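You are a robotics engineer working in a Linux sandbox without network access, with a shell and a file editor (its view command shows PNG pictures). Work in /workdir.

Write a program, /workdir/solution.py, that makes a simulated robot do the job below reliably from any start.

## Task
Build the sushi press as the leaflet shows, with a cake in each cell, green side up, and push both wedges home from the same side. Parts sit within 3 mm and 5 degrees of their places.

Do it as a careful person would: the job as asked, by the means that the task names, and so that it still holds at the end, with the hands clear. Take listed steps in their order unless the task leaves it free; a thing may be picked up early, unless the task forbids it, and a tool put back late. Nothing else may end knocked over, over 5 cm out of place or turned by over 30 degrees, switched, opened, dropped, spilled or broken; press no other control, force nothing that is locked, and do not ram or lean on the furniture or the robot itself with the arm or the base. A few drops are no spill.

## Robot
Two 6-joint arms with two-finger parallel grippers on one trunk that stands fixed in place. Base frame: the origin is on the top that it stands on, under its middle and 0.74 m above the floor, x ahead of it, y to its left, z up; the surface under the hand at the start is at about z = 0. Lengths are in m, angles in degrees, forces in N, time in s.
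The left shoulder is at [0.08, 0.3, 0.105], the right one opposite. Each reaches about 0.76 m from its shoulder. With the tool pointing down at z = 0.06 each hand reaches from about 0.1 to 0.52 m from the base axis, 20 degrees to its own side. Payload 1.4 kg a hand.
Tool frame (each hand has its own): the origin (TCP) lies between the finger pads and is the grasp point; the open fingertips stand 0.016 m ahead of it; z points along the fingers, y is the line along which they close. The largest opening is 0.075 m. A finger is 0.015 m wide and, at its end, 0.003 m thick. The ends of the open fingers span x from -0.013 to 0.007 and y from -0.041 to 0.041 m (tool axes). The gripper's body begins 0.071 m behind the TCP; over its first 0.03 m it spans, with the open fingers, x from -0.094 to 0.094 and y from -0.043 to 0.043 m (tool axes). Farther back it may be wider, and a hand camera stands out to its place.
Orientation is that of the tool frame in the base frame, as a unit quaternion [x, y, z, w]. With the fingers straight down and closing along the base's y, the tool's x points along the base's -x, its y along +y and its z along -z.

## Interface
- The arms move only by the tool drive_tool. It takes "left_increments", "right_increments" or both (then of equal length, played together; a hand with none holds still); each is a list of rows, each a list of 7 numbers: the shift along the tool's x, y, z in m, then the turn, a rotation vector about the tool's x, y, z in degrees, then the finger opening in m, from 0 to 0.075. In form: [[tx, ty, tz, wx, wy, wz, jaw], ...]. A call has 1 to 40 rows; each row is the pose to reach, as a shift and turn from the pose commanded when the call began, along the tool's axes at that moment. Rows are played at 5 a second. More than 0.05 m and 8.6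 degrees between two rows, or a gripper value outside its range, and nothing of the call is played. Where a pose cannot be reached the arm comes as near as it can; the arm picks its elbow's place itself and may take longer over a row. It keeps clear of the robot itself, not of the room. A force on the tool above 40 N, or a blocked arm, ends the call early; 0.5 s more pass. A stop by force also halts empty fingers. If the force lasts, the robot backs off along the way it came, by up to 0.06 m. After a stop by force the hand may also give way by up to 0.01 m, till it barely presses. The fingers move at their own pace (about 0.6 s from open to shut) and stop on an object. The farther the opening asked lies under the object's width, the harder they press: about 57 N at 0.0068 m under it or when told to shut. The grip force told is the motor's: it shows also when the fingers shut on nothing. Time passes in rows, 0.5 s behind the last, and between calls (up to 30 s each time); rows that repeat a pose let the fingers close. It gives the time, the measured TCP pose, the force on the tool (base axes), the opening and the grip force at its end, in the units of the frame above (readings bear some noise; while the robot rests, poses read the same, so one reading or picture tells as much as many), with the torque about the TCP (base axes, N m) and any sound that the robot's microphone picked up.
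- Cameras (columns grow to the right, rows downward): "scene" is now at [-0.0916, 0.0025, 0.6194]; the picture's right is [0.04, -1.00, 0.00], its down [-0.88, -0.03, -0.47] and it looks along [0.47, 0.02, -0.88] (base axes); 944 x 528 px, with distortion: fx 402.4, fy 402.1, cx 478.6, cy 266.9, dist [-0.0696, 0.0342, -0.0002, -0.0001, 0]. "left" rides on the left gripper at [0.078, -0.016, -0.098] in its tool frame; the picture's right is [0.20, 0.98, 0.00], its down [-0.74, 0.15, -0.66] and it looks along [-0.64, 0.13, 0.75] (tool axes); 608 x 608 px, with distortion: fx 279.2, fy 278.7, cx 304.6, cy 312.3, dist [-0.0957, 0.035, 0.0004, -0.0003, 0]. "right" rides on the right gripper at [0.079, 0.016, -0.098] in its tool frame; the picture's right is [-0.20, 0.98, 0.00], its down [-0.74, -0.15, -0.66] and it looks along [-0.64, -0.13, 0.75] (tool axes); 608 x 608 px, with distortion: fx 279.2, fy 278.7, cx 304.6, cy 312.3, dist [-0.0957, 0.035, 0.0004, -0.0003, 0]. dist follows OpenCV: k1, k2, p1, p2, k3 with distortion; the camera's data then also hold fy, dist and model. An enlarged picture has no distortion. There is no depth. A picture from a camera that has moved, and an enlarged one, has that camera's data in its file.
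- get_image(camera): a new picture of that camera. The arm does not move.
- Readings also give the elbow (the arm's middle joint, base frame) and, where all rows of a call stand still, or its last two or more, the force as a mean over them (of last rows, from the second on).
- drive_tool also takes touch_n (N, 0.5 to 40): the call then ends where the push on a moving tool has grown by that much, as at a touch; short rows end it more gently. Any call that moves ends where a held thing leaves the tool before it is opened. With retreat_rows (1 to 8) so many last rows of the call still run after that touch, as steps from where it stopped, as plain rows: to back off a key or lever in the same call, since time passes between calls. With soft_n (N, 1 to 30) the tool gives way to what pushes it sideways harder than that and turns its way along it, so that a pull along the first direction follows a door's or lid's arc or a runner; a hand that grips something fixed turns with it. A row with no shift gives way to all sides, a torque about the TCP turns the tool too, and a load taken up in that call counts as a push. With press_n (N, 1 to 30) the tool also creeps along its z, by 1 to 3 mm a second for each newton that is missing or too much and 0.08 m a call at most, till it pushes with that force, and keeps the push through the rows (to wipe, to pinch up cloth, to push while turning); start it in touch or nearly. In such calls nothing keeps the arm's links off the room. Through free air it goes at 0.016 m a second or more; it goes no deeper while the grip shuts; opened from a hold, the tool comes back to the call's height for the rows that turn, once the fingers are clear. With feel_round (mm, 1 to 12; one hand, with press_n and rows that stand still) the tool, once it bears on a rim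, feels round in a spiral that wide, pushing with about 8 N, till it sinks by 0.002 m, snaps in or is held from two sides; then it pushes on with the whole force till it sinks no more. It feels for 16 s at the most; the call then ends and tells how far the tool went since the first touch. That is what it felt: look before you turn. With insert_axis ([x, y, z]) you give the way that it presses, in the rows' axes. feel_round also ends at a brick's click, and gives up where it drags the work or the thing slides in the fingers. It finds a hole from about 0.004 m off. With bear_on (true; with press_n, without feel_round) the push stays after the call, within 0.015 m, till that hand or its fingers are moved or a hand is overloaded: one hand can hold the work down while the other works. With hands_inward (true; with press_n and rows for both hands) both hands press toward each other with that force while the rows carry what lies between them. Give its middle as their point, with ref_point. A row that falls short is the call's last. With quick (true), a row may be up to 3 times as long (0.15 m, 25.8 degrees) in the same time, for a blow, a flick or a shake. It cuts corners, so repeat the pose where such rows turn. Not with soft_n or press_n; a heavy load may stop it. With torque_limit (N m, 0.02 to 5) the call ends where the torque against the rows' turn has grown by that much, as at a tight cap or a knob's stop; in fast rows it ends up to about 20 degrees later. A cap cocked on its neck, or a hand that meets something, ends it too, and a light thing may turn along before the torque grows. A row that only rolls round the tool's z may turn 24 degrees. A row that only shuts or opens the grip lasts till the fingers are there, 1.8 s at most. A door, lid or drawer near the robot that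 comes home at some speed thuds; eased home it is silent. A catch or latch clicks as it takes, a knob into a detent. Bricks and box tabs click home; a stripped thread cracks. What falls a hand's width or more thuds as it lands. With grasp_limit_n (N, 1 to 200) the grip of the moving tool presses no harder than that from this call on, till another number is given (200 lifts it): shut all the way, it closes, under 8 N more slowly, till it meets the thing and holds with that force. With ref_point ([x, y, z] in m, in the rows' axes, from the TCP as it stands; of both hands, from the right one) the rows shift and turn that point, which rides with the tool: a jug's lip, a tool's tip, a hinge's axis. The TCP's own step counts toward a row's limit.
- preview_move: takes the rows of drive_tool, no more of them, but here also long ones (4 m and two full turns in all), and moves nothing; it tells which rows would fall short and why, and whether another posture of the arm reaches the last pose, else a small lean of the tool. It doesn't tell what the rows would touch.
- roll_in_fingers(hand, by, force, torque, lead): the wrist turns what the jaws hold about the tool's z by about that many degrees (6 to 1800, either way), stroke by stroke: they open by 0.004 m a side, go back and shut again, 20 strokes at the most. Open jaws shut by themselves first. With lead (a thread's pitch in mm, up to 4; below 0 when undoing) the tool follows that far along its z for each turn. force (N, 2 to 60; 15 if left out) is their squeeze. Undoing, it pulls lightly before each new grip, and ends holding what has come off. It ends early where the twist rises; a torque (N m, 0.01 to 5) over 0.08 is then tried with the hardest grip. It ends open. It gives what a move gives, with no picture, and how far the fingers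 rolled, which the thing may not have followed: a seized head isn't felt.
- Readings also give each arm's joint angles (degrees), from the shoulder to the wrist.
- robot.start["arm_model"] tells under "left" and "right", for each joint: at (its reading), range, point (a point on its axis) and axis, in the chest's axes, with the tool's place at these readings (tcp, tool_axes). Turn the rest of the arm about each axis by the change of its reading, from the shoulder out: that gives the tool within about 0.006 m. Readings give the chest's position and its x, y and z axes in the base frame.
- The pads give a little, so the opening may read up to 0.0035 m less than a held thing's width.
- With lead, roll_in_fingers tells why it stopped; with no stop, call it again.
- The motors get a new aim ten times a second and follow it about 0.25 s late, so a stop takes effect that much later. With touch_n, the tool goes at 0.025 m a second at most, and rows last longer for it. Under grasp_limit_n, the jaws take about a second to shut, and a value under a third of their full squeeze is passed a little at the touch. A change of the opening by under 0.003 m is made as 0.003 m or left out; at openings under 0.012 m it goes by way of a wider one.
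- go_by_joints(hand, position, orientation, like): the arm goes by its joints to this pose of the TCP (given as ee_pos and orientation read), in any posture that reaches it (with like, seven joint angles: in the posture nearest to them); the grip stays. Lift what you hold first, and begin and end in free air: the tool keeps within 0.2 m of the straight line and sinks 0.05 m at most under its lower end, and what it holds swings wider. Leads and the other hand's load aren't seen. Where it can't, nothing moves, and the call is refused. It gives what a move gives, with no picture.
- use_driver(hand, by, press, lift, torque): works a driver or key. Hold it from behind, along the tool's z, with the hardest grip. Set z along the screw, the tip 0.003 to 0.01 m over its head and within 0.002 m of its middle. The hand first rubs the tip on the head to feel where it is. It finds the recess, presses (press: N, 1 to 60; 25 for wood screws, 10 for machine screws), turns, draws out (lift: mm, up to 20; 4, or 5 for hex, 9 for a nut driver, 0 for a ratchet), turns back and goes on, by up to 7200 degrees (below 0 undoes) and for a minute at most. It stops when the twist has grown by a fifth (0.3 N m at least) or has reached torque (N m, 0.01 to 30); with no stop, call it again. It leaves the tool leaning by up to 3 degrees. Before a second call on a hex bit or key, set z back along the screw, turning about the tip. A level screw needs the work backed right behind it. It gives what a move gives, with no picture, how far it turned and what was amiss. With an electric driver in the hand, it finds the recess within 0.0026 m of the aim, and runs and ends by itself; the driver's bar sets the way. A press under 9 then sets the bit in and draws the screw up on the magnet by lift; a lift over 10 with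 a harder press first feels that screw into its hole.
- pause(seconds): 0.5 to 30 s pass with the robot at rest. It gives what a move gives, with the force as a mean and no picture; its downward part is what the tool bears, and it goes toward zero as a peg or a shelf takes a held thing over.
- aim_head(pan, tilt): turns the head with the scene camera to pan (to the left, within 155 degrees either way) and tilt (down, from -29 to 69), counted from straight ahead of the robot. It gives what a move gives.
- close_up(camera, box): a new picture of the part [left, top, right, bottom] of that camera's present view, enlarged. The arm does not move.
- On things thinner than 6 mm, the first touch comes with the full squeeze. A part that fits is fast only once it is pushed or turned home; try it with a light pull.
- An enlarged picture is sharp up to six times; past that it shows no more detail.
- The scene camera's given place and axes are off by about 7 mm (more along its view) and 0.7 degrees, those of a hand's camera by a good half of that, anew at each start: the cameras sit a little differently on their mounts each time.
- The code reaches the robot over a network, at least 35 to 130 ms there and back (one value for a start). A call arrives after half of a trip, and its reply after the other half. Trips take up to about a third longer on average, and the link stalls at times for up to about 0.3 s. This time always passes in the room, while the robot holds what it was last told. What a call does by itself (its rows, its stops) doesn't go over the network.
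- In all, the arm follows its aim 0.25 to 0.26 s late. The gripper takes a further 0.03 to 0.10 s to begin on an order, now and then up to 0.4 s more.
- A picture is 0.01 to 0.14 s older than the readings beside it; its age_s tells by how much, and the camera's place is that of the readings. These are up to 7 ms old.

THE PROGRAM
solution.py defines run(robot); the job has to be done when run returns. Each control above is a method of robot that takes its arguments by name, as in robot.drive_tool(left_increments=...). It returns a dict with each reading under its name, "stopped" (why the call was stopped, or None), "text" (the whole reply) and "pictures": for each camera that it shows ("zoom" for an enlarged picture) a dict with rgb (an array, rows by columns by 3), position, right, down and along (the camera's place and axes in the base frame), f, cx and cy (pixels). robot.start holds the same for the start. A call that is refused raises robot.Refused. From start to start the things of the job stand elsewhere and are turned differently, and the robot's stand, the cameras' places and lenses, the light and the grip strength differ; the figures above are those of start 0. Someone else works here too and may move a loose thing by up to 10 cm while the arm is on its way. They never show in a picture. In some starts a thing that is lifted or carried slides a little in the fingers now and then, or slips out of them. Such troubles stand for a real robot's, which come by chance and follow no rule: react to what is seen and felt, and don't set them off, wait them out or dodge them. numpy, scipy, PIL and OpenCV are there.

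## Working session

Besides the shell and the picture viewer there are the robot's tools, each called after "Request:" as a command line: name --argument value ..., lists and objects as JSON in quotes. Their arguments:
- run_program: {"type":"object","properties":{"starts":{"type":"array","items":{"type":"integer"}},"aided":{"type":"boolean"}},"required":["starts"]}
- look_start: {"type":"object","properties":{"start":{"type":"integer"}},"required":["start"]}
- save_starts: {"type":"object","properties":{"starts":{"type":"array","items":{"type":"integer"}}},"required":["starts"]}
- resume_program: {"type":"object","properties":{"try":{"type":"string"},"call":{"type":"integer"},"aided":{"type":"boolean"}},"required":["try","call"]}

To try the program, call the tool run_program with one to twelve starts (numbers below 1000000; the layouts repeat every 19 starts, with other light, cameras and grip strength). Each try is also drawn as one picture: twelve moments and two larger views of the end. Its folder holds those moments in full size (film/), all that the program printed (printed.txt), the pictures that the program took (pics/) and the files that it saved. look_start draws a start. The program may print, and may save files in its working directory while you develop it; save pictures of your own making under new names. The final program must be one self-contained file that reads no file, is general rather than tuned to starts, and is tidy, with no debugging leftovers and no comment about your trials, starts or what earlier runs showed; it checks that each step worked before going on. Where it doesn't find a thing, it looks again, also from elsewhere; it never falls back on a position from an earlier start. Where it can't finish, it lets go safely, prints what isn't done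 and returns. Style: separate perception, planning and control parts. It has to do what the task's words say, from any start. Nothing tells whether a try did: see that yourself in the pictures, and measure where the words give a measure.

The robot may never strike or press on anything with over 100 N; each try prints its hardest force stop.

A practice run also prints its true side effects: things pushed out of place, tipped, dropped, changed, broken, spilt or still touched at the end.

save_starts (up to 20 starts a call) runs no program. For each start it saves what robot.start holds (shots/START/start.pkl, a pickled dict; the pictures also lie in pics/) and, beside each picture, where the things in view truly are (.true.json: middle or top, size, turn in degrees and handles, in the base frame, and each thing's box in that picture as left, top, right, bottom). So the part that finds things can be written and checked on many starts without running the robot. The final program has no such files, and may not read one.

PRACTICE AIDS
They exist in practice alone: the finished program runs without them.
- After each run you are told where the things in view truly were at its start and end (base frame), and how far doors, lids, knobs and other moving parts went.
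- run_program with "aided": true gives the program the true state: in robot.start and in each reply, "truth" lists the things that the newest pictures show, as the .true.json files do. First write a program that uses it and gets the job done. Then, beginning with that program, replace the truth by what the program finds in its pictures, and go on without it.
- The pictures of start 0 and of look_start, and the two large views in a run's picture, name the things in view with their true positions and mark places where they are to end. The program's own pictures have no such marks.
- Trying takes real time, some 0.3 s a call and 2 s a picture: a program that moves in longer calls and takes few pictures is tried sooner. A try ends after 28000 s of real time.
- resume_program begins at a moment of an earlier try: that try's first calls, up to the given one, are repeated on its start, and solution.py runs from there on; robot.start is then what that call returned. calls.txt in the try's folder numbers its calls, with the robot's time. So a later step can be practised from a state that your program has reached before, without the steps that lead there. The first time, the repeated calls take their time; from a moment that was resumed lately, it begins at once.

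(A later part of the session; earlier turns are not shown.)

Request:
run_program --starts '[110,111,112,113,114,115,116,117,118,119]'

```text
start 110: the program ran to its end; ended at 939 s after 565 calls; force stops 0; side effects: none; picture: runs/065_start110/film.png
truly, at the start (base frame, m): sushi press base middle [0.375, -0.04, 0.07], turned -90.0 degrees; long mould wall middle [0.273, 0.249, 0.03], turned -88.0 degrees; thick end wall middle [0.515, 0.387, 0.025], turned 3.0 degrees; thin divider middle [0.429, 0.285, 0.027], turned 2.0 degrees; long mould wall middle [0.331, 0.251, 0.03], turned -88.0 degrees; thick end wall middle [0.244, 0.051, 0.019], turned -149.0 degrees; thin divider middle [0.432, 0.225, 0.027], turned 2.0 degrees; knotweed sushi cake middle [0.231, -0.053, 0.015], turned 12.0 degrees; knotweed sushi cake middle [0.444, -0.399, 0.023], turned 81.0 degrees; knotweed sushi cake middle [0.159, -0.211, 0.019], turned -59.0 degrees; pressing lid middle [0.292, -0.258, 0.027], turned -24.0 degrees; cross bar middle [0.293, -0.537, 0.007], turned 4.0 degrees; wedge middle [0.49, -0.341, 0.016], turned -64.0 degrees; wedge middle [0.296, -0.41, 0.018], turned 75.0 degrees; sushi mould board middle [0.373, 0.253, 0.008], turned -88.0 degrees; sushi cake board middle [0.327, -0.34, 0.004], turned -93.0 degrees
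truly, at the end (base frame, m): sushi press base middle [0.375, -0.04, 0.07], turned -90.0 degrees; long mould wall middle [0.342, -0.039, 0.044], turned -90.0 degrees; thick end wall middle [0.376, 0.047, 0.047], turned 0.0 degrees; thin divider middle [0.376, -0.067, 0.047], turned 0.0 degrees; long mould wall middle [0.409, -0.039, 0.044], turned -90.0 degrees; thick end wall middle [0.376, -0.125, 0.047], turned -180.0 degrees; thin divider middle [0.376, -0.011, 0.047], turned 0.0 degrees; pressing lid middle [0.378, -0.038, 0.077], turned 90.0 degrees; cross bar middle [0.375, -0.04, 0.103], turned 90.0 degrees; wedge middle [0.371, 0.082, 0.12], turned -90.0 degrees; wedge middle [0.37, -0.162, 0.12], turned -90.0 degrees; blue tea bowl middle [0.027, -0.77, 0.023], turned -90.0 degrees; blue tea bowl middle [0.123, -0.738, 0.023], turned -90.0 degrees; side-handled teapot middle [0.078, -0.853, 0.031], turned -90.0 degrees; teapot lid middle [0.023, -0.955, 0.014], turned -90.0 degrees; ringed tea tray middle [0.25, -0.845, 0.006], turned -90.0 degrees
The left wedge stuck short of its place.
The press is built.

start 111: the program ran to its end; ended at 1120 s after 658 calls; force stops 0; side effects: none; picture: runs/065_start111/film.png
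truly, at the start (base frame, m): sushi press base middle [0.327, -0.038, 0.07], turned -89.0 degrees; long mould wall middle [0.229, 0.27, 0.03], turned -88.0 degrees; thick end wall middle [0.344, 0.421, 0.025], turned -76.0 degrees; thin divider middle [0.386, 0.306, 0.027], turned 2.0 degrees; long mould wall middle [0.287, 0.272, 0.03], turned -88.0 degrees; thick end wall middle [0.216, -0.077, 0.019], turned -75.0 degrees; thin divider middle [0.388, 0.246, 0.027], turned 2.0 degrees; knotweed sushi cake middle [0.435, -0.195, 0.02], turned 161.0 degrees; knotweed sushi cake middle [0.105, -0.161, 0.015], turned -133.0 degrees; knotweed sushi cake middle [0.383, -0.27, 0.023], turned 2.0 degrees; pressing lid middle [0.299, -0.33, 0.027], turned -104.0 degrees; cross bar middle [0.315, -0.45, 0.015], turned 0.0 degrees; wedge middle [0.295, -0.53, 0.01], turned -80.0 degrees; wedge middle [0.068, -0.463, 0.01], turned 61.0 degrees; sushi mould board middle [0.329, 0.273, 0.008], turned -88.0 degrees; sushi cake board middle [0.315, -0.342, 0.004], turned -90.0 degrees
truly, at the end (base frame, m): sushi press base middle [0.327, -0.038, 0.07], turned -89.0 degrees; long mould wall middle [0.361, -0.038, 0.044], turned -89.0 degrees; thick end wall middle [0.326, 0.047, 0.047], turned -179.0 degrees; thin divider middle [0.328, -0.067, 0.047], turned 1.0 degrees; long mould wall middle [0.294, -0.039, 0.044], turned 91.0 degrees; thick end wall middle [0.329, -0.125, 0.047], turned -179.0 degrees; thin divider middle [0.327, -0.011, 0.047], turned 1.0 degrees; knotweed sushi cake middle [0.328, -0.096, 0.043], turned -90.0 degrees; pressing lid middle [0.328, -0.038, 0.077], turned -89.0 degrees; cross bar middle [0.327, -0.039, 0.103], turned 91.0 degrees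; wedge middle [0.325, -0.16, 0.12], turned -89.0 degrees; wedge middle [0.321, 0.083, 0.12], turned -89.0 degrees; blue tea bowl middle [0.073, -0.738, 0.023], turned -90.0 degrees; blue tea bowl middle [-0.023, -0.77, 0.023], turned -90.0 degrees; side-handled teapot middle [0.028, -0.853, 0.031], turned -90.0 degrees; ringed tea tray middle [0.2, -0.845, 0.006], turned -90.0 degrees
The far long wall does not sit in its place.
The right cake: the fingers met something on their way to the cake.
The press is built.

start 112: the program ran to its end; ended at 1902 s after 916 calls; force stops 0; side effects: none; picture: runs/065_start112/film.png
truly, at the start (base frame, m): sushi press base middle [0.328, -0.036, 0.07], turned -89.0 degrees; long mould wall middle [0.225, 0.268, 0.03], turned -91.0 degrees; thick end wall middle [0.442, 0.371, 0.027], turned 118.0 degrees; thin divider middle [0.384, 0.294, 0.027], turned -1.0 degrees; long mould wall middle [0.283, 0.267, 0.03], turned -91.0 degrees; thick end wall middle [0.303, 0.442, 0.005], turned -144.0 degrees; thin divider middle [0.383, 0.234, 0.027], turned -1.0 degrees; knotweed sushi cake middle [0.138, -0.232, 0.019], turned -30.0 degrees; knotweed sushi cake middle [0.209, -0.129, 0.015], turned 133.0 degrees; knotweed sushi cake middle [0.428, -0.227, 0.023], turned -101.0 degrees; pressing lid middle [0.293, -0.304, 0.027], turned -90.0 degrees; cross bar middle [0.315, -0.45, 0.015], turned 0.0 degrees; wedge middle [0.289, -0.515, 0.01], turned -106.0 degrees; wedge middle [0.465, -0.354, 0.018], turned -152.0 degrees; sushi cake board middle [0.315, -0.342, 0.004], turned -90.0 degrees; sushi mould board middle [0.325, 0.266, 0.008], turned -91.0 degrees
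truly, at the end (base frame, m): sushi press base middle [0.328, -0.036, 0.07], turned -89.0 degrees; long mould wall middle [0.362, -0.036, 0.044], turned -89.0 degrees; thick end wall middle [0.327, 0.049, 0.047], turned 0.0 degrees; thin divider middle [0.328, -0.008, 0.047], turned 1.0 degrees; long mould wall middle [0.296, -0.036, 0.044], turned 91.0 degrees; thick end wall middle [0.33, -0.122, 0.047], turned -179.0 degrees; thin divider middle [0.329, -0.064, 0.047], turned 0.0 degrees; knotweed sushi cake middle [0.138, -0.232, 0.019], turned -30.0 degrees; knotweed sushi cake middle [0.327, 0.019, 0.043], turned 92.0 degrees; knotweed sushi cake middle [0.329, -0.035, 0.043], turned 91.0 degrees; pressing lid middle [0.293, -0.304, 0.027], turned -90.0 degrees; cross bar middle [0.315, -0.45, 0.015], turned 0.0 degrees; wedge middle [0.289, -0.515, 0.01], turned -106.0 degrees; wedge middle [0.465, -0.354, 0.018], turned -152.0 degrees; blue tea bowl middle [0.073, -0.738, 0.023], turned -90.0 degrees; blue tea bowl middle [-0.023, -0.77, 0.023], turned -90.0 degrees
The right cake: a cake is not to be found.
The right cake: a cake is not to be found.
The right cake: a cake is not to be found.
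The right cake: a cake is not to be found.
The right cake: a cake is not to be found.
The right cake: a cake is not to be found.
The right cake: a cake is not to be found.
Not in place: right cake, lid, bar, left wedge, right wedge.

start 113: the program ran to its end; ended at 930 s after 531 calls; force stops 0; side effects: none; picture: runs/065_start113/film.png
truly, at the start (base frame, m): sushi press base middle [0.377, -0.033, 0.07], turned -87.0 degrees; long mould wall middle [0.266, 0.296, 0.03], turned -93.0 degrees; thick end wall middle [0.432, 0.404, 0.027], turned 1.0 degrees; thin divider middle [0.426, 0.316, 0.027], turned -3.0 degrees; long mould wall middle [0.324, 0.292, 0.03], turned -93.0 degrees; thick end wall middle [0.487, 0.118, 0.023], turned -77.0 degrees; thin divider middle [0.422, 0.257, 0.027], turned -3.0 degrees; knotweed sushi cake middle [0.201, -0.101, 0.015], turned -82.0 degrees; knotweed sushi cake middle [0.257, -0.326, 0.023], turned -92.0 degrees; knotweed sushi cake middle [0.147, -0.191, 0.015], turned 143.0 degrees; pressing lid middle [0.343, -0.304, 0.027], turned -90.0 degrees; cross bar middle [0.279, -0.519, 0.007], turned 155.0 degrees; wedge middle [0.486, -0.136, 0.01], turned 54.0 degrees; wedge middle [0.473, -0.347, 0.018], turned -123.0 degrees; sushi mould board middle [0.366, 0.29, 0.008], turned -93.0 degrees; sushi cake board middle [0.365, -0.342, 0.004], turned -90.0 degrees
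truly, at the end (base frame, m): sushi press base middle [0.377, -0.033, 0.07], turned -87.0 degrees; long mould wall middle [0.345, -0.034, 0.044], turned 93.0 degrees; thick end wall middle [0.373, 0.053, 0.047], turned 3.0 degrees; thin divider middle [0.379, -0.06, 0.047], turned 3.0 degrees; long mould wall middle [0.411, -0.03, 0.044], turned -87.0 degrees; thick end wall middle [0.382, -0.118, 0.047], turned 3.0 degrees; thin divider middle [0.376, -0.004, 0.047], turned 3.0 degrees; pressing lid middle [0.378, -0.032, 0.077], turned -87.0 degrees; cross bar middle [0.377, -0.033, 0.103], turned -87.0 degrees; wedge middle [0.379, -0.155, 0.12], turned -87.0 degrees; wedge middle [0.366, 0.088, 0.12], turned -86.0 degrees; blue tea bowl middle [0.027, -0.77, 0.023], turned -90.0 degrees; blue tea bowl middle [0.123, -0.738, 0.023], turned -90.0 degrees; side-handled teapot middle [0.078, -0.853, 0.031], turned -90.0 degrees; teapot lid middle [0.023, -0.955, 0.014], turned -90.0 degrees; ringed tea tray middle [0.25, -0.845, 0.006], turned -90.0 degrees
The press is built.

start 114: the program ran to its end; ended at 1383 s after 732 calls; force stops 0; side effects: none; picture: runs/065_start114/film.png
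truly, at the start (base frame, m): sushi press base middle [0.328, 0.007, 0.07], turned -85.0 degrees; long mould wall middle [0.208, 0.323, 0.03], turned -89.0 degrees; thick end wall middle [0.151, 0.34, 0.005], turned -98.0 degrees; thin divider middle [0.366, 0.355, 0.027], turned 1.0 degrees; long mould wall middle [0.266, 0.324, 0.03], turned -89.0 degrees; thick end wall middle [0.505, 0.342, 0.019], turned 73.0 degrees; thin divider middle [0.367, 0.295, 0.027], turned 1.0 degrees; knotweed sushi cake middle [0.211, -0.082, 0.015], turned -108.0 degrees; knotweed sushi cake middle [0.177, -0.329, 0.023], turned -164.0 degrees; knotweed sushi cake middle [0.228, -0.48, 0.015], turned 92.0 degrees; pressing lid middle [0.301, -0.252, 0.027], turned -92.0 degrees; cross bar middle [0.318, -0.399, 0.015], turned -2.0 degrees; wedge middle [0.438, -0.075, 0.01], turned 171.0 degrees; wedge middle [0.232, -0.2, 0.018], turned 128.0 degrees; sushi cake board middle [0.322, -0.291, 0.004], turned -92.0 degrees; sushi mould board middle [0.308, 0.325, 0.008], turned -89.0 degrees
truly, at the end (base frame, m): sushi press base middle [0.328, 0.007, 0.07], turned -85.0 degrees; long mould wall middle [0.295, 0.005, 0.044], turned 95.0 degrees; thick end wall middle [0.335, -0.078, 0.047], turned -176.0 degrees; thin divider middle [0.326, 0.035, 0.047], turned 4.0 degrees; long mould wall middle [0.361, 0.01, 0.044], turned 95.0 degrees; thick end wall middle [0.321, 0.093, 0.047], turned 5.0 degrees; thin divider middle [0.33, -0.02, 0.047], turned 4.0 degrees; knotweed sushi cake middle [0.329, 0.009, 0.043], turned -85.0 degrees; knotweed sushi cake middle [0.332, -0.048, 0.043], turned -85.0 degrees; pressing lid middle [0.329, 0.007, 0.077], turned -85.0 degrees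; cross bar middle [0.328, 0.008, 0.103], turned 95.0 degrees; wedge middle [0.314, 0.129, 0.12], turned -85.0 degrees; wedge middle [0.334, -0.115, 0.12], turned -85.0 degrees; blue tea bowl middle [-0.023, -0.72, 0.023], turned -90.0 degrees; blue tea bowl middle [0.073, -0.688, 0.023], turned -90.0 degrees; side-handled teapot middle [0.028, -0.803, 0.031], turned -90.0 degrees
The press is built.

start 115: the program ran to its end; ended at 1066 s after 589 calls; force stops 0; side effects: none; picture: runs/065_start115/film.png
truly, at the start (base frame, m): sushi press base middle [0.325, 0.01, 0.07], turned -90.0 degrees; long mould wall middle [0.22, 0.307, 0.03], turned -92.0 degrees; thick end wall middle [0.415, 0.505, 0.019], turned -35.0 degrees; thin divider middle [0.38, 0.331, 0.027], turned -2.0 degrees; long mould wall middle [0.278, 0.305, 0.03], turned -92.0 degrees; thick end wall middle [0.479, 0.363, 0.024], turned 174.0 degrees; thin divider middle [0.377, 0.271, 0.027], turned -2.0 degrees; knotweed sushi cake middle [0.215, 0.049, 0.015], turned 142.0 degrees; knotweed sushi cake middle [0.088, -0.145, 0.015], turned -53.0 degrees; knotweed sushi cake middle [0.239, -0.373, 0.023], turned -69.0 degrees; pressing lid middle [0.317, -0.224, 0.027], turned 51.0 degrees; cross bar middle [0.206, -0.491, 0.007], turned -162.0 degrees; wedge middle [0.463, -0.3, 0.018], turned -38.0 degrees; wedge middle [0.431, -0.103, 0.01], turned 165.0 degrees; sushi mould board middle [0.32, 0.303, 0.008], turned -92.0 degrees; sushi cake board middle [0.315, -0.292, 0.004], turned -90.0 degrees
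truly, at the end (base frame, m): sushi press base middle [0.325, 0.01, 0.07], turned -90.0 degrees; long mould wall middle [0.291, 0.01, 0.044], turned 90.0 degrees; thick end wall middle [0.324, 0.096, 0.047], turned -180.0 degrees; thin divider middle [0.324, 0.038, 0.047], turned 0.0 degrees; long mould wall middle [0.357, 0.01, 0.044], turned 90.0 degrees; thick end wall middle [0.324, -0.075, 0.047], turned -180.0 degrees; thin divider middle [0.324, -0.018, 0.047], turned 0.0 degrees; pressing lid middle [0.324, 0.011, 0.077], turned 90.0 degrees; cross bar middle [0.325, 0.01, 0.103], turned -90.0 degrees; wedge middle [0.32, -0.112, 0.12], turned -90.0 degrees; wedge middle [0.321, 0.131, 0.12], turned -90.0 degrees; blue tea bowl middle [-0.023, -0.72, 0.023], turned -90.0 degrees; blue tea bowl middle [0.073, -0.688, 0.023], turned -90.0 degrees; side-handled teapot middle [0.028, -0.803, 0.031], turned -90.0 degrees; ringed tea tray middle [0.2, -0.795, 0.006], turned -90.0 degrees; copper tea caddy middle [0.073, -0.918, 0.034], turned -90.0 degrees
The press is built.

start 116: the program ran to its end; ended at 1332 s after 776 calls; force stops 0; side effects: none; picture: runs/065_start116/film.png
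truly, at the start (base frame, m): sushi press base middle [0.325, -0.09, 0.07], turned -90.0 degrees; long mould wall middle [0.215, 0.212, 0.03], turned -90.0 degrees; thick end wall middle [0.504, 0.234, 0.019], turned -97.0 degrees; thin divider middle [0.373, 0.242, 0.027], turned 0.0 degrees; long mould wall middle [0.273, 0.212, 0.03], turned -90.0 degrees; thick end wall middle [0.197, 0.008, 0.019], turned -36.0 degrees; thin divider middle [0.373, 0.182, 0.027], turned 0.0 degrees; knotweed sushi cake middle [0.289, -0.479, 0.023], turned 139.0 degrees; knotweed sushi cake middle [0.383, -0.279, 0.023], turned 102.0 degrees; knotweed sushi cake middle [0.207, -0.242, 0.022], turned 70.0 degrees; pressing lid middle [0.296, -0.338, 0.027], turned -90.0 degrees; cross bar middle [0.182, -0.615, 0.007], turned -163.0 degrees; wedge middle [0.212, -0.128, 0.01], turned 8.0 degrees; wedge middle [0.365, -0.48, 0.018], turned 94.0 degrees; sushi cake board middle [0.319, -0.376, 0.004], turned -90.0 degrees; sushi mould board middle [0.315, 0.212, 0.008], turned -90.0 degrees
truly, at the end (base frame, m): sushi press base middle [0.326, -0.09, 0.07], turned -90.0 degrees; long mould wall middle [0.293, -0.09, 0.044], turned -90.0 degrees; thick end wall middle [0.326, -0.004, 0.047], turned 180.0 degrees; thin divider middle [0.326, -0.062, 0.047], turned 0.0 degrees; long mould wall middle [0.359, -0.09, 0.044], turned -90.0 degrees; thick end wall middle [0.325, -0.176, 0.047], turned 180.0 degrees; thin divider middle [0.326, -0.118, 0.047], turned 0.0 degrees; pressing lid middle [0.327, -0.091, 0.077], turned -90.0 degrees; cross bar middle [0.326, -0.09, 0.103], turned -90.0 degrees; wedge middle [0.321, -0.212, 0.12], turned -90.0 degrees; wedge middle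 [0.323, 0.032, 0.12], turned -88.0 degrees; blue tea bowl middle [0.073, -0.788, 0.023], turned -90.0 degrees; side-handled teapot middle [0.028, -0.903, 0.031], turned -90.0 degrees; sushi cake board middle [0.319, -0.376, 0.004], turned -90.0 degrees
The far long wall does not sit in its place.
The left wedge stuck short of its place.
The press is built.

start 117: the program ran to its end; ended at 1122 s after 661 calls; force stops 0; side effects: none; picture: runs/065_start117/film.png
truly, at the start (base frame, m): sushi press base middle [0.375, 0.01, 0.07], turned -90.0 degrees; long mould wall middle [0.265, 0.312, 0.03], turned -90.0 degrees; thick end wall middle [0.554, 0.351, 0.019], turned 136.0 degrees; thin divider middle [0.423, 0.342, 0.027], turned 0.0 degrees; long mould wall middle [0.323, 0.312, 0.03], turned -90.0 degrees; thick end wall middle [0.209, 0.101, 0.019], turned 85.0 degrees; thin divider middle [0.423, 0.282, 0.027], turned 0.0 degrees; knotweed sushi cake middle [0.161, -0.188, 0.02], turned 12.0 degrees; knotweed sushi cake middle [0.47, -0.332, 0.023], turned 85.0 degrees; knotweed sushi cake middle [0.396, -0.361, 0.023], turned -4.0 degrees; pressing lid middle [0.321, -0.3, 0.027], turned -97.0 degrees; cross bar middle [0.293, -0.482, 0.007], turned 179.0 degrees; wedge middle [0.249, 0.018, 0.01], turned -72.0 degrees; sushi mould board middle [0.365, 0.312, 0.008], turned -90.0 degrees; sushi cake board middle [0.33, -0.308, 0.004], turned -91.0 degrees; sushi press leaflet middle [0.624, 0.02, 0.133], turned -87.0 degrees
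truly, at the end (base frame, m): sushi press base middle [0.375, 0.01, 0.07], turned -90.0 degrees; long mould wall middle [0.408, 0.01, 0.044], turned 90.0 degrees; thick end wall middle [0.376, 0.097, 0.047], turned 180.0 degrees; thin divider middle [0.375, -0.018, 0.047], turned 0.0 degrees; long mould wall middle [0.342, 0.011, 0.044], turned 90.0 degrees; thick end wall middle [0.375, -0.076, 0.047], turned 0.0 degrees; thin divider middle [0.375, 0.038, 0.047], turned 0.0 degrees; pressing lid middle [0.376, 0.011, 0.077], turned -90.0 degrees; cross bar middle [0.375, 0.01, 0.103], turned -90.0 degrees; wedge middle [0.371, -0.112, 0.12], turned -90.0 degrees; wedge middle [0.371, 0.132, 0.12], turned -90.0 degrees; blue tea bowl middle [0.027, -0.72, 0.023], turned -90.0 degrees; blue tea bowl middle [0.123, -0.688, 0.023], turned -90.0 degrees; side-handled teapot middle [0.078, -0.803, 0.031], turned -90.0 degrees; ringed tea tray middle [0.25, -0.795, 0.006], turned -90.0 degrees; copper tea caddy middle [0.123, -0.918, 0.034], turned -90.0 degrees
The left wedge: the wedge has slipped from the fingers.
The press is built.

start 118: the program ran to its end; ended at 1164 s after 654 calls; force stops 0; side effects: none; picture: runs/065_start118/film.png
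truly, at the start (base frame, m): sushi press base middle [0.382, 0.0, 0.07], turned -92.0 degrees; long mould wall middle [0.274, 0.3, 0.03], turned -93.0 degrees; thick end wall middle [0.473, 0.186, 0.027], turned -157.0 degrees; thin divider middle [0.433, 0.321, 0.027], turned -3.0 degrees; long mould wall middle [0.332, 0.297, 0.03], turned -93.0 degrees; thick end wall middle [0.443, 0.49, 0.019], turned -34.0 degrees; thin divider middle [0.43, 0.261, 0.027], turned -3.0 degrees; knotweed sushi cake middle [0.25, -0.004, 0.015], turned -73.0 degrees; knotweed sushi cake middle [0.231, -0.471, 0.015], turned -109.0 degrees; knotweed sushi cake middle [0.495, -0.177, 0.023], turned 125.0 degrees; pressing lid middle [0.343, -0.254, 0.027], turned -90.0 degrees; cross bar middle [0.365, -0.4, 0.015], turned 0.0 degrees; wedge middle [0.165, -0.153, 0.01], turned 61.0 degrees; wedge middle [0.498, -0.262, 0.018], turned 64.0 degrees; sushi mould board middle [0.374, 0.295, 0.008], turned -93.0 degrees; sushi cake board middle [0.365, -0.292, 0.004], turned -90.0 degrees
truly, at the end (base frame, m): sushi press base middle [0.382, 0.0, 0.07], turned -92.0 degrees; long mould wall middle [0.415, -0.001, 0.044], turned -92.0 degrees; thick end wall middle [0.379, -0.085, 0.047], turned -2.0 degrees; thin divider middle [0.381, -0.027, 0.047], turned -2.0 degrees; long mould wall middle [0.349, 0.002, 0.044], turned 88.0 degrees; thick end wall middle [0.385, 0.087, 0.047], turned -2.0 degrees; thin divider middle [0.383, 0.029, 0.047], turned -2.0 degrees; pressing lid middle [0.381, 0.002, 0.077], turned -92.0 degrees; cross bar middle [0.382, 0.0, 0.103], turned 88.0 degrees; wedge middle [0.373, -0.122, 0.12], turned -93.0 degrees; wedge middle [0.383, 0.123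, 0.12], turned -92.0 degrees; blue tea bowl middle [0.027, -0.72, 0.023], turned -90.0 degrees; blue tea bowl middle [0.123, -0.688, 0.023], turned -90.0 degrees; side-handled teapot middle [0.078, -0.803, 0.031], turned -90.0 degrees; ringed tea tray middle [0.25, -0.795, 0.006], turned -90.0 degrees; copper tea caddy middle [0.123, -0.918, 0.034], turned -90.0 degrees
The press is built.

start 119: the program ran to its end; ended at 990 s after 572 calls; force stops 0; side effects: none; picture: runs/065_start119/film.png
truly, at the start (base frame, m): sushi press base middle [0.376, -0.03, 0.07], turned -88.0 degrees; long mould wall middle [0.266, 0.27, 0.03], turned -79.0 degrees; thick end wall middle [0.434, 0.419, 0.027], turned 175.0 degrees; thin divider middle [0.415, 0.329, 0.027], turned 11.0 degrees; long mould wall middle [0.323, 0.281, 0.03], turned -79.0 degrees; thick end wall middle [0.471, 0.309, 0.027], turned 5.0 degrees; thin divider middle [0.426, 0.271, 0.027], turned 11.0 degrees; knotweed sushi cake middle [0.235, -0.287, 0.023], turned -28.0 degrees; knotweed sushi cake middle [0.257, -0.161, 0.015], turned -61.0 degrees; knotweed sushi cake middle [0.275, -0.377, 0.023], turned 95.0 degrees; pressing lid middle [0.358, -0.276, 0.027], turned 82.0 degrees; cross bar middle [0.172, -0.461, 0.013], turned -4.0 degrees; wedge middle [0.484, -0.458, 0.018], turned -122.0 degrees; wedge middle [0.464, -0.301, 0.018], turned 82.0 degrees; sushi mould board middle [0.364, 0.289, 0.008], turned -79.0 degrees; sushi cake board middle [0.365, -0.342, 0.004], turned -90.0 degrees
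truly, at the end (base frame, m): sushi press base middle [0.376, -0.03, 0.07], turned -88.0 degrees; long mould wall middle [0.409, -0.028, 0.044], turned -88.0 degrees; thick end wall middle [0.374, 0.057, 0.047], turned -178.0 degrees; thin divider middle [0.377, -0.057, 0.047], turned 2.0 degrees; long mould wall middle [0.343, -0.03, 0.044], turned 92.0 degrees; thick end wall middle [0.379, -0.115, 0.047], turned 2.0 degrees; thin divider middle [0.376, 0.0, 0.047], turned 2.0 degrees; pressing lid middle [0.376, -0.028, 0.077], turned 92.0 degrees; cross bar middle [0.376, -0.03, 0.103], turned 92.0 degrees; wedge middle [0.375, -0.152, 0.12], turned -88.0 degrees; wedge middle [0.367, 0.092, 0.12], turned -87.0 degrees; blue tea bowl middle [0.027, -0.77, 0.023], turned -90.0 degrees; blue tea bowl middle [0.123, -0.738, 0.023], turned -90.0 degrees; side-handled teapot middle [0.078, -0.853, 0.031], turned -90.0 degrees; ringed tea tray middle [0.25, -0.845, 0.006], turned -90.0 degrees; teapot lid middle [0.023, -0.955, 0.014], turned -90.0 degrees
The right cake stuck short of its place.
The press is built.
```

View /workdir/runs/065_start112/film.png

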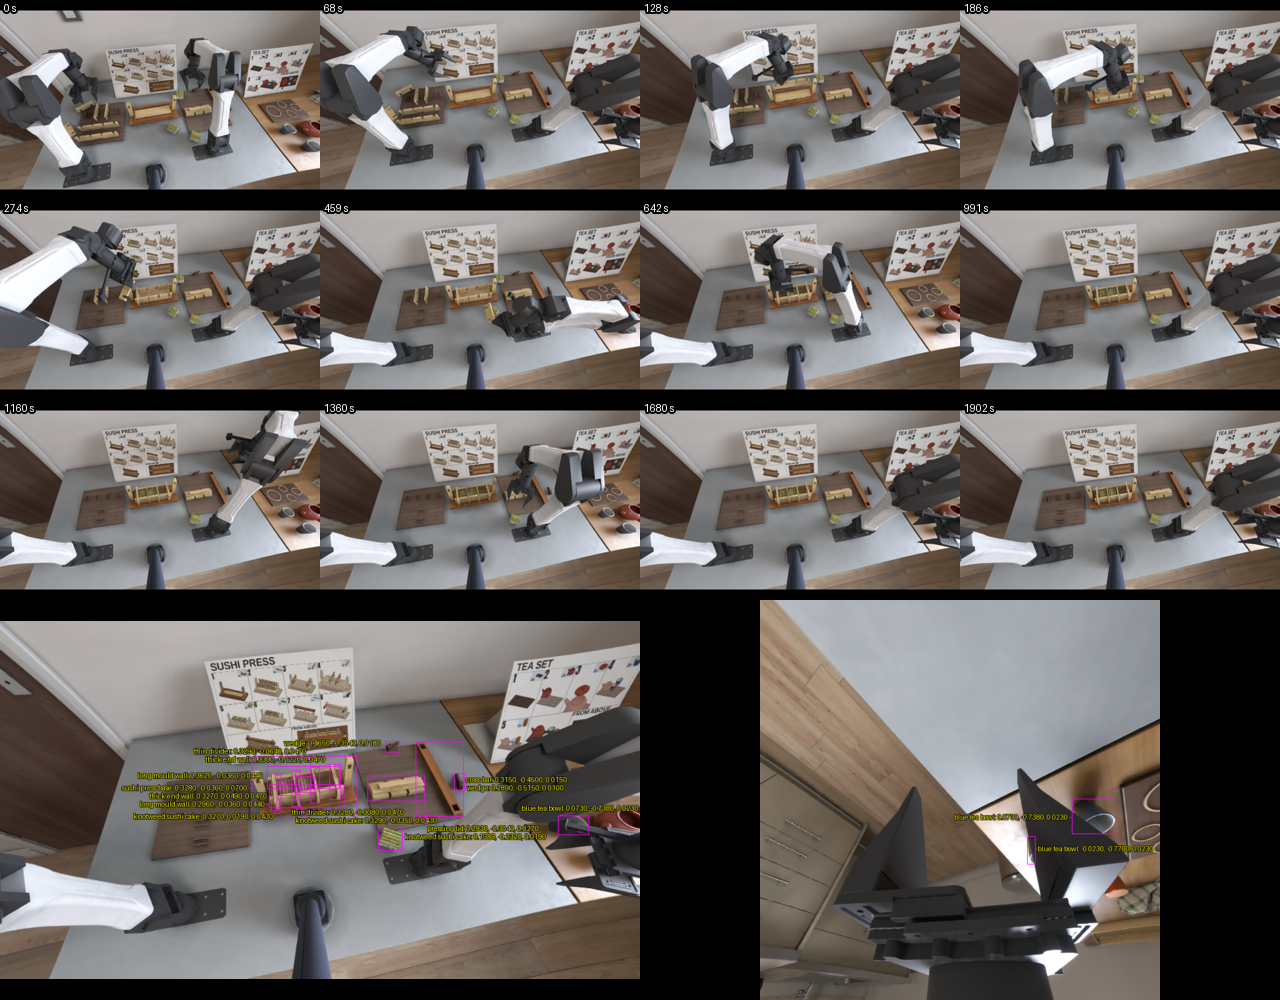

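```bash
cd /workdir && ls runs/065_start112/ runs/065_start112/pics | head -20; ls runs/065_start112/pics | wc -l; ls runs/065_start112/pics | tail -6; cat src/32_search.py
```

```text
runs/065_start112/:
calls.txt
film
film.png
pics
printed.txt
solution.py

runs/065_start112/pics:
000_left.json
000_left.png
000_right.json
000_right.png
000_scene.json
000_scene.png
008_zoom.json
008_zoom.png
009_zoom.json
009_zoom.png
010_zoom.json
470
968_zoom.json
968_zoom.png
971_zoom.json
971_zoom.png
975_zoom.json
975_zoom.png


# ======================================================================================
# Perception: searching pictures for things
# ======================================================================================
MAIN_MATERIAL = {'base': PALE, 'mould board': BOARD, 'cake board': BOARD, 'cake': GREEN, 'bar': ORANGE, 'wedge': DARK}
SEARCH_ROUNDS = (('base',), ('mould board', 'cake board'), ('long wall', 'lid', 'bar', 'cake'),
                 ('end wall', 'divider'), ('wedge',))
BOARDS, CROSS_WALLS = SEARCH_ROUNDS[1], SEARCH_ROUNDS[3]
# Colours are matched to plain shapes, of which no part hides another.
PLAIN_SHAPES = {**SHAPES, 'cake': Shape([block(both(22.3), both(24.6), zs, material)
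                                         for zs, material in (((0, 23), RICE), ((23, 29), GREEN))], 2 * MM)}
# Turns about its middle that leave a thing's outline much the same.
LOOK_ALIKES = {**dict.fromkeys(('long wall', 'end wall', 'divider'), [OVERTURNED]),
               'cake': [turn(Z, 90 * DEG)], 'wedge': [ON_END, inverse(ON_END)]}


class Body(Node):
    """A thing on the table, with the poses in which it was set down and the grips (tool poses) that failed on it.

    Of a cross wall, `thickness` sums up what speaks for an end wall (above 0) or for a divider.
    Of a held cake, `grain` is how its rice looked.
    """
    rested, failed_grips, thickness, grain = (), (), 0.0, None

    def __init__(self, kind, T):
        super().__init__(T, SHAPES[kind])
        self.kind, self.agreement, self.support, self.quality = kind, 0.0, 0.0, 0.0

    def middle(self):
        return apply(self.T, self.shape.centre)

    def corners(self):
        return apply(self.T, self.shape.corners)

    def look_alikes(self):
        middle = pose(self.shape.centre)
        return [self.T @ middle @ flip @ inverse(middle) for flip in LOOK_ALIKES.get(self.kind, ())]

    def level_spread(self, shifts, turns):
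        """A covariance with deviations along and round the world's axes, at the thing's middle."""
        return spread(shifts, turns, inverse(self.T) @ pose(self.middle()))


class Ground:
    """The height of what is known to stand on the table."""

    def __init__(self, bodies):
        self.bodies = list(bodies)

    def height(self, spots):
        spots = np.c_[np.asarray(spots)[:, :2], np.zeros(len(spots))]
        eye, heights = np.r_[spots[:, :2].mean(0), 100.0], np.zeros(len(spots))
        for body in self.bodies:
            heights = np.maximum(heights, eye[2] * (1 - body.shape.entry(body.T, eye, spots)[0]))
        return heights

    def lift(self, body, eye):
        """Draws a body toward the eye till it no longer sinks into the ground; False if there was no need."""
        points, toward = apply(body.T, body.shape.face_points), (eye - body.middle()) / (eye - body.middle())[2]
        for rise in np.arange(14) * MM:
            raised = points + rise * toward
            if (self.height(raised) - raised[:, 2] > 1.5 * MM).mean() < 0.02:
                body.T = moved(body.T, (rise + MM * (rise > 0)) * toward)
                return rise > 0
        return False

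    def resting_prior(self, body, slack, twist):
        """Keeps a body flat on what is under it, unless that is uneven. It may slide by slack (mm) and twist."""
        middle, up = body.middle(), body.T[:3, np.abs(body.T[2, :3]).argmax()]
        lean = skew(up * np.sign(up[2])) @ Z
        level = pose(middle, rotation(lean)) @ pose(-middle) @ body.T
        corners = apply(level, body.shape.corners)
        bottom = corners[:, 2].min()
        feet = corners[corners[:, 2] < bottom + 3 * MM]
        heights = self.height(np.vstack([middle, feet + 0.08 * (middle - feet)]))
        if np.ptp(heights) < 2 * MM and np.linalg.norm(lean) < 7 * DEG and abs(heights[0] - bottom) < 12 * MM:
            play = 3 if body.kind == 'wedge' else 0.5
            return Prior(body, body.level_spread((slack, slack, 0.6), (play, play, twist)),
                         moved(level, (heights[0] - bottom) * Z))
        play = min(8.0, 0.3 / body.shape.radius)
        return Prior(body, body.level_spread((slack + 1, slack + 1, 4), (play, play, twist)))


class Evidence:
    """How each pixel of a view speaks for or against a material.

    What is explained says nothing, but a cake may lie on the press.
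    Of the boards, the parts that may lie on them say nothing.
    """

    def __init__(self, view, explained, of_boards):
        self.view = view
        press = [body for body in explained if body.kind == 'base' or body.carrier in explained]
        cakes = [body for body in explained if body.kind == 'cake']
        cake_like = cv2.blur(view.chances[..., GREEN] + view.chances[..., RICE], (5, 5)) > 0.6
        strange = cake_like & view.covered(press, 2 * MM) & ~view.covered(cakes, 4 * MM)
        self.free = ~view.covered(explained, 2 * MM) | strange
        chances = view.chances.copy()
        if of_boards:
            self.free &= chances[..., [PALE, ORANGE, GREEN]].sum(-1) < 0.5
            chances[..., BOARD] += chances[..., DARK]
        self.free[[0, -1]], self.free[:, [0, -1]] = False, False
        self.within, self.beside = (np.vstack(np.moveaxis(layers, -1, 0) * self.free)
                                    for layers in ((chances + view.likeness) / 2 - 0.5, 0.5 - chances))

    def score(self, shape, turns, spots, margin, detail):
        """For poses given as rotations and positions: how well the colours fit in the outline and just beyond it."""
        view, camera, height = self.view, self.view.camera.T, len(self.free)
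        turns, spots = camera[:3, :3].T @ turns, apply(inverse(camera), spots)
        eyes = np.float32(-(spots[:, None] @ turns)[:, 0])
        lens = np.array([[view.focal[0], 0, view.middle[0]], [0, view.focal[1], view.middle[1]], [0, 0, 2]])
        turns, spots = np.float32(lens @ turns), np.float32(spots @ lens.T)

        def facing(points, normals):
            return eyes @ np.float32(normals.T) - np.float32((points * normals).sum(1))

        def mean(layers, points, materials, weights):
            u, v, w = (spots[:, k, None] + turns[..., k, :] @ np.float32(points.T) for k in range(3))
            w = np.maximum(w, np.float32(1e-3))
            values = cv2.remap(layers, u / w, np.clip(v / w, 0, height - 1) + np.float32(materials * height),
                               cv2.INTER_NEAREST)
            return np.einsum('ij,ij->i', values, weights) / (weights.sum(1) + 1e-9)

        points, normals = shape.face_points[:detail], shape.face_normals[:detail]
        inside = mean(self.within, points, shape.face_materials[:detail], np.maximum(facing(points, normals), 0))
        rim = np.nonzero(shape.convex)[0]
        rim = rim[::max(1, round(0.8 * len(rim) / detail))]
        points, normals = shape.points[rim], shape.normals[rim]
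        outline = np.float32(facing(points, normals[:, 0]) * facing(points, normals[:, 1]) < 0)
        outward = normals.sum(1) / np.linalg.norm(normals.sum(1), axis=1, keepdims=True)
        return inside + mean(self.beside, points + margin * outward, shape.flank_materials[rim, 0], outline)

    def seeds(self, kind, height, ground, zone, spacing, sharper):
        """Spots of the zone where a thing's middle, at that height, would show near pixels of its colour."""
        view = self.view
        coloured = (view.chances[..., MAIN_MATERIAL.get(kind, PALE)] > 0.5) & self.free
        coloured = cv2.morphologyEx(coloured.astype(np.uint8), cv2.MORPH_OPEN, np.ones((2, 2), np.uint8))
        grid = np.stack(np.meshgrid(*[np.arange(low, high, spacing) for low, high in zone], [0.0]), -1).reshape(-1, 3)
        grid = grid[view.inside(view.project(grid + height * Z), -60)]
        for other in sharper:
            grid = grid[~other.inside(other.project(grid + height * Z), 50)]
        if not len(grid) or not coloured.any():
            return grid[:0]
        grid[:, 2] = ground.height(grid)
        on_press = grid[:, 2] > (SLAB_TOP + 2) * MM
        if on_press.any():
            grid[on_press, 2] = np.max([ground.height(grid[on_press] + k * 8 * MM * X) for k in range(-3, 4)], axis=0)
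        away = cv2.distanceTransform(1 - coloured, cv2.DIST_L2, 3)[..., None] * 2
        pixels, depth = view.project(grid + height * Z), np.linalg.norm(grid - view.camera.T[:3, 3], axis=1)
        reach = {'base': 12, 'cake': 22, 'mould board': 70, 'cake board': 70}.get(kind, 3) * MM
        return grid[view.inside(pixels) & (view.look_up(away, pixels, 0) * depth / view.focal[0] < reach)][:30000]

    def sightings(self, kind, ground, zone, most, sharper):
        """The poses that the colours suggest where no sharper view shows, each with its score."""
        shape, rng, found = PLAIN_SHAPES[kind], np.random.default_rng(0), []
        spacing = 15 * MM if kind in BOARDS else 10 * MM if kind == 'base' else 5.5 * MM
        margin, step = 0.6 * spacing, min(15 * DEG, 2 * spacing / shape.radius)
        for rest, turns in RESTS.get(kind, [(UPRIGHT, 0)]):
            T = lying(kind, rest)
            coloured = apply(T, shape.face_points[shape.face_materials == MAIN_MATERIAL.get(kind, PALE)])
            seeds = self.seeds(kind, np.median(coloured[:, 2]), ground, zone, spacing, sharper)
            if not len(seeds):
                continue
            yaws = np.arange(0, math.pi if kind != 'wedge' and abs(rest[2, 2]) > 0.9 else 2 * math.pi, step)
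            scores = np.array([self.score(shape, P[:3, :3], seeds + P[:3, 3], margin, 64)
                               for P in (turn(Z, yaw) @ T for yaw in yaws)])
            for _ in range(most):
                i, j = np.unravel_index(scores.argmax(), scores.shape)
                if scores[i, j] < 0.2:
                    break
                spot, yaw = seeds[j], yaws[i]
                for width, slip in ((0.6, 0), (0.15, 0.3), (0.25, 0)):
                    spots = spot + rng.normal(size=(120, 3)) * width * spacing * np.array([1, 1, 0])
                    spots += np.outer(rng.normal(size=120) * slip * shape.radius, (math.cos(yaw), math.sin(yaw), 0))
                    angles = yaw + rng.normal(size=120) * width * step
                    spins = Rotation.from_rotvec(np.outer(angles, Z)).as_matrix()
                    tried = self.score(shape, spins @ T[:3, :3], spots + spins @ T[:3, 3], 0.6 * margin, 150)
                    spot, yaw = spots[tried.argmax()], angles[tried.argmax()]
                found.append((float(tried.max()) - 0.03 * (turns > 0), kind, lying(kind, rest, spot, yaw)))
                alike = np.abs(np.angle(np.exp(2j * math.pi * (yaws - yaws[i]) / (yaws[-1] + step)))) < 50 * DEG
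                alike |= kind == 'cake'
                scores[np.ix_(alike, np.linalg.norm(seeds - seeds[j], axis=1) < 0.45 * shape.radius)] = -1
        return found


def overlap(a, b):
    """Whether two bodies claim the same space."""
    def inside(one, other):
        points = apply(inverse(other.T) @ one.T, one.shape.face_points)
        return ((points > other.shape.low - 2 * MM) & (points < other.shape.high + 2 * MM)).all(1).mean()
    return max(inside(a, b), inside(b, a)) > 0.25


def times_refuted(body, refuted):
    return sum(other.kind == body.kind and overlap(body, other) for other in refuted)


def rate(body, views, known, ground, score, slack=2):
    """Fits a sighted body to the pictures' edges, on what is under it, and notes how good a find it is."""
    for _ in range(2):
        prior = ground.resting_prior(body, slack + 0.02 * body.shape.radius / MM,
                                     np.clip(0.25 / body.shape.radius, 2.2, 6.0))
        body.agreement, number, _ = locate([(view, body) for view in views], known + [body], prior, 2)
        if body.agreement < 0.3 or not ground.lift(body, views[0].camera.T[:3, 3]):
            break
    body.quality = (0.75 * body.agreement + 0.25 * score) * number / (number + 8)
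    body.support = support(body.agreement, number)
    return body


def aslant(body, views, known):
    """A body like one that fits poorly lying flat, fitted as if it leant on something."""
    rival, lean = Body(body.kind, moved(body.T, 3 * MM * Z)), min(14.0, 0.75 / body.shape.radius)
    prior = Prior(rival, rival.level_spread((3, 3, 4), (lean, lean, 4)))
    rival.agreement, number, _ = locate([(view, rival) for view in views], known + [rival], prior, 4)
    rival.support = support(rival.agreement, number)
    return rival if rival.agreement > max(body.agreement + 0.1, 0.6) and rival.support > body.support else body


def end_shift(body, views, bodies, reach):
    """The shift along a long thing that brings its ends to where they show. Its long edges would agree anywhere."""
    start, pairs, gains = body.T, [(view, body) for view in views], {}
    for along in np.arange(-reach, reach + MM, 2 * MM):
        body.T = start @ shift(x=along)
        gains[along] = support(*agreement(trace_all(pairs, bodies, 4, 2000), 2.0)) - abs(along) / (4 * MM)
    body.T = start
    return shift(x=max(gains, key=gains.get))


def examine(body, score, views, known, ground, least):
    """The best fit for a sighting: as it was sighted, shifted along itself, turned into a look-alike, or leaning."""
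    rate(body, views, known, ground, score)
    if body.kind in ('long wall', 'lid', 'bar') and 0.33 < body.agreement < 0.7 and abs(body.T[2, 0]) < 0.5:
        if body.agreement < 0.5:
            rate(body, views, known, ground, score, slack=7)
        slid = Body(body.kind, body.T @ end_shift(body, sharpest(views, body), known + [body], 50 * MM))
        body = max(body, rate(slid, views, known, ground, score), key=lambda b: b.support)
    if body.kind == 'cake' and score > 0.55 or body.agreement > 0.35:
        twins = [rate(Body(body.kind, T), views, known, ground, score) for T in body.look_alikes()]
        body = max([body] + twins, key=lambda b: b.support)
    if body.kind in RESTS and body.quality < least and body.agreement > 0.3 and score > 0.5:
        body = aslant(body, views, known)
        body.quality = least + 0.02 if body.agreement > 0.7 else 0.0
    return body


def search(wanted, views, known, zone, least=0.5, refuted=()):
    """Looks for things, given as {kind: how many}, that the known bodies don't explain. Gives the new bodies.

    The last view is the widest; large things are sighted in that one alone, small ones in the first that shows them.
    A find counts less where the like of it has been refuted before.
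    """
    ground, sightings = Ground(b for b in known if b.kind in ('base',) + BOARDS or b.carrier in known), []
    of_boards = bool(wanted.keys() & BOARDS)
    for number, view in enumerate(views):
        evidence = Evidence(view, [b for b in known if b.kind not in BOARDS or of_boards], of_boards)
        for kind, count in wanted.items():
            large = SHAPES[kind].radius > 75 * MM
            if not large or view is views[-1]:
                earlier = [] if large else views[:number]
                sightings += evidence.sightings(kind, ground, zone, count + 3 + 3 * of_boards, earlier)
    tried, fitted = [], []

    def worth_trying(score, body):
        rivals = [(s, other) for s, other in tried if overlap(body, other)]
        twin = any(other.kind == body.kind and np.less(distance(body.T, other.T @ flip), (10 * MM, 20 * DEG)).all()
                   for _, other in rivals for flip in symmetries(body.kind))
        if rivals:
            return not twin and len(rivals) < 6 and score > rivals[0][0] - 0.2
        clear = [b for b in best_of(fitted, wanted) if b.kind == body.kind and b.quality > least + 0.12]
        return len(clear) < wanted[body.kind]

    waiting = [(score, Body(kind, T)) for score, kind, T in sorted(sightings, key=lambda s: -s[0]) if score > 0.3]
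    for score, body in waiting * 2:  # Twice: a find that kept a sighting out may have been displaced.
        if body.agreement or not worth_trying(score, body):
            continue
        tried.append((score, Body(body.kind, body.T)))
        body = examine(body, score, views, known, ground, least)
        on_end = body.kind == 'end wall' and abs(body.T[2, 0]) > 0.9
        body.quality -= (times_refuted(body, refuted) + 1.5 * on_end) / 10
        if body.quality > least:
            fitted.append(body)
    return best_of(fitted, wanted)


def sharpest(views, body):
    """The first of the views that shows all of a body, as a list."""
    return [next((view for view in views if view.inside(view.project(body.corners())).all()), views[-1])]


def best_of(bodies, wanted):
    chosen = []
    for body in sorted(bodies, key=lambda b: -b.quality):
        if sum(b.kind == body.kind for b in chosen) < wanted[body.kind] and not any(overlap(body, b) for b in chosen):
            chosen.append(body)
    return chosen


def symmetries(kind):
    return [np.eye(4)] if kind == 'wedge' else [np.eye(4), turn(Z, math.pi)]
```

Request:
save_starts --starts '[112]'

```text
shots/112: start.pkl, pics/000_scene.true.json, pics/000_right.true.json, pics/000_left.true.json
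```

```bash
cd /workdir && cat runs/065_start112/pics/010_zoom.json | head -c 900; echo; ls runs/065_start112/pics | sed -n 7,40p | tr '\n' ' '; head -20 runs/065_start112/calls.txt | tr '\n' ';'; ls dev; cat dev/pics.py; cat src/22_robot_shapes.py
```

```text
{"position": [-0.088, -0.0141, 0.6241], "right": [-0.1917, -0.9814, 0.0], "down": [-0.8317, 0.1625, -0.531], "along": [0.5211, -0.1018, -0.8474], "f": 771.5, "cx": 841.8, "cy": -13.1, "age_s": 0.031}
008_zoom.json 008_zoom.png 009_zoom.json 009_zoom.png 010_zoom.json 010_zoom.png 011_zoom.json 011_zoom.png 012_zoom.json 012_zoom.png 023_zoom.json 023_zoom.png 024_zoom.json 024_zoom.png 030_zoom.json 030_zoom.png 031_zoom.json 031_zoom.png 036_zoom.json 036_zoom.png 037_zoom.json 037_zoom.png 042_zoom.json 042_zoom.png 043_zoom.json 043_zoom.png 047_zoom.json 047_zoom.png 048_zoom.json 048_zoom.png 053_zoom.json 053_zoom.png 062_zoom.json 062_zoom.png 1 2.0 s drive_tool;2 7.6 s drive_tool;3 9.6 s drive_tool;4 15.2 s drive_tool;5 16.3 s aim_head;6 16.4 s close_up;7 16.7 s close_up;8 16.8 s close_up;9 17.1 s close_up;10 17.3 s close_up;11 48.1 s drive_tool;12 50.4 s drive_tool;13 53.9 s drive_tool;14 55.7 s drive_tool;15 57.9 s drive_tool;16 61.0 s drive_tool;17 62.6 s drive_tool;18 62.6 s close_up;19 62.9 s close_up;20 67.7 s drive_tool;__pycache__
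a.png
b.png
bf.py
bf2.py
c1.py
c2.py
c3.py
cake.py
cal6.pkl
calls.py
cc.py
cc2.py
cc3.py
ce.py
ce2.py
cg.py
cg2.py
cg3.py
col.pkl
cs.py
d1.py
dups.py
ed.py
exp.py
f1.py
f2.py
f3.py
f4.py
f5.py
f6.py
f7.py
fake.py
feat.pkl
fl.sh
fr.py
g1.py
gv.py
hw.py
k1.py
lf.py
lg.sh
lib.py
m0.png
m1.png
m1.py
m2.png
off.py
op.py
p1.py
p2.py
patch.py
patch0.py
pics.py
pmodels.py
press_views.pkl
q.py
q2.py
q3.py
r1.py
r2.py
r3.py
replay.py
resume.txt
rs.py
rw.py
s1.py
s2.py
s3.py
sc.py
show.sh
sr.py
ss.py
st.py
sv.py
sv1.py
sv2.py
sv3.py
sv4.py
sv5.py
t1.py
t101.py
t2.py
t3.py
t4.py
t5.py
t6.py
t7.py
t71.py
tail.py
tcake.py
theld.py
tile.py
tl.py
tplan.py
tvis.py
vlib.py
w1.py
w2.py
w3.py
wedge.py
wrap.py
wt.py
# load(run) -> {call: (kw, rep)} with pictures decoded lazily
import glob,pickle,cv2
def load(run,start=''):
    f=open(sorted(glob.glob('/workdir/runs/%s*%s'%(run,start)))[0]+'/calls.pkl','rb'); out=[]
    while True:
        try: out.append(pickle.load(f))
        except EOFError: return out
def pic(call,name='zoom'):
    p=dict(call[2]['pictures'][name]); p['rgb']=cv2.imdecode(p['rgb'],-1); return p


# ======================================================================================
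# Perception: the robot's own shape (mm, in the frames of its links)
# ======================================================================================
def skin(solids, spacing):
    """Points over the surface of solids."""
    points = []
    for solid in solids:
        for a, b, c in solid.facets:
            n = math.ceil(max(np.linalg.norm(e) for e in (b - a, c - b, a - c)) / spacing * 1.5)
            i, j = np.triu_indices(n + 1)
            points.append(a + np.outer(i / n, b - a) + np.outer((j - i) / n, c - a))
    points = np.vstack(points)
    first = np.unique(np.round(points / spacing), axis=0, return_index=True)[1]
    return np.vstack([points[first]] + [solid.corners for solid in solids])


def finger_solids(sign):
    """A finger whose pad lies in the plane y = 0."""
    layers = [((-4, 7), 3, 16), ((-18, 7), 7, 0), ((-39, 7), 14, -20), ((-60, 7), 21, -35),
              ((-97, 7), 28, -49), ((-97, 7), 28, -70)]
    layers = [(xs, (0, sign * thickness), z) for xs, thickness, z in layers]
    return [loft(layers[:3]), loft(layers[2:4]), loft(layers[3:])]


def round_rod(radius, centre, zs):
    return Solid([(centre[0] + radius * math.cos(a), centre[1] + radius * math.sin(a), z)
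                  for a in (np.arange(8) + 0.5) * math.pi / 4 for z in zs])


FINGERS = {sign: Shape(finger_solids(sign)) for sign in (1, -1)}
PALM = Shape([block((-97, 7), both(46), (-87, -62)), block((-100, -70), both(16), (-110, -87)),
              round_rod(31, (-44, 0), (-190, -87)), block((-15, 85), both(20), (-130, -113))])
CAMERA_BODY = Shape([block(both(22), both(22), (-28, -1))])
LINKS = {0: Shape([round_rod(42, (0, 0), (-105, -45)), block((-35, 55), both(42), (-45, 35))]),
         1: Shape([block(both(33), both(36), (30, 70)), block(both(27), both(28), (70, 190)),
                   block(both(36), both(42), (190, 302))]),
         2: Shape([block((-40, 75), both(48), (-40, 95)), block((70, 285), both(38), (25, 95))]),
         3: Shape([block((-35, 110), both(36), (-35, 100))])}
ROBOT_STAND = Shape([round_rod(56, (0, 0), (0, 60)), loft([(both(48), both(50), 60), ((-155, 22), both(75), 700)])]
                    + [block((22, 98), both(102, y), (0, 7)) for y in (300, -300)])
```

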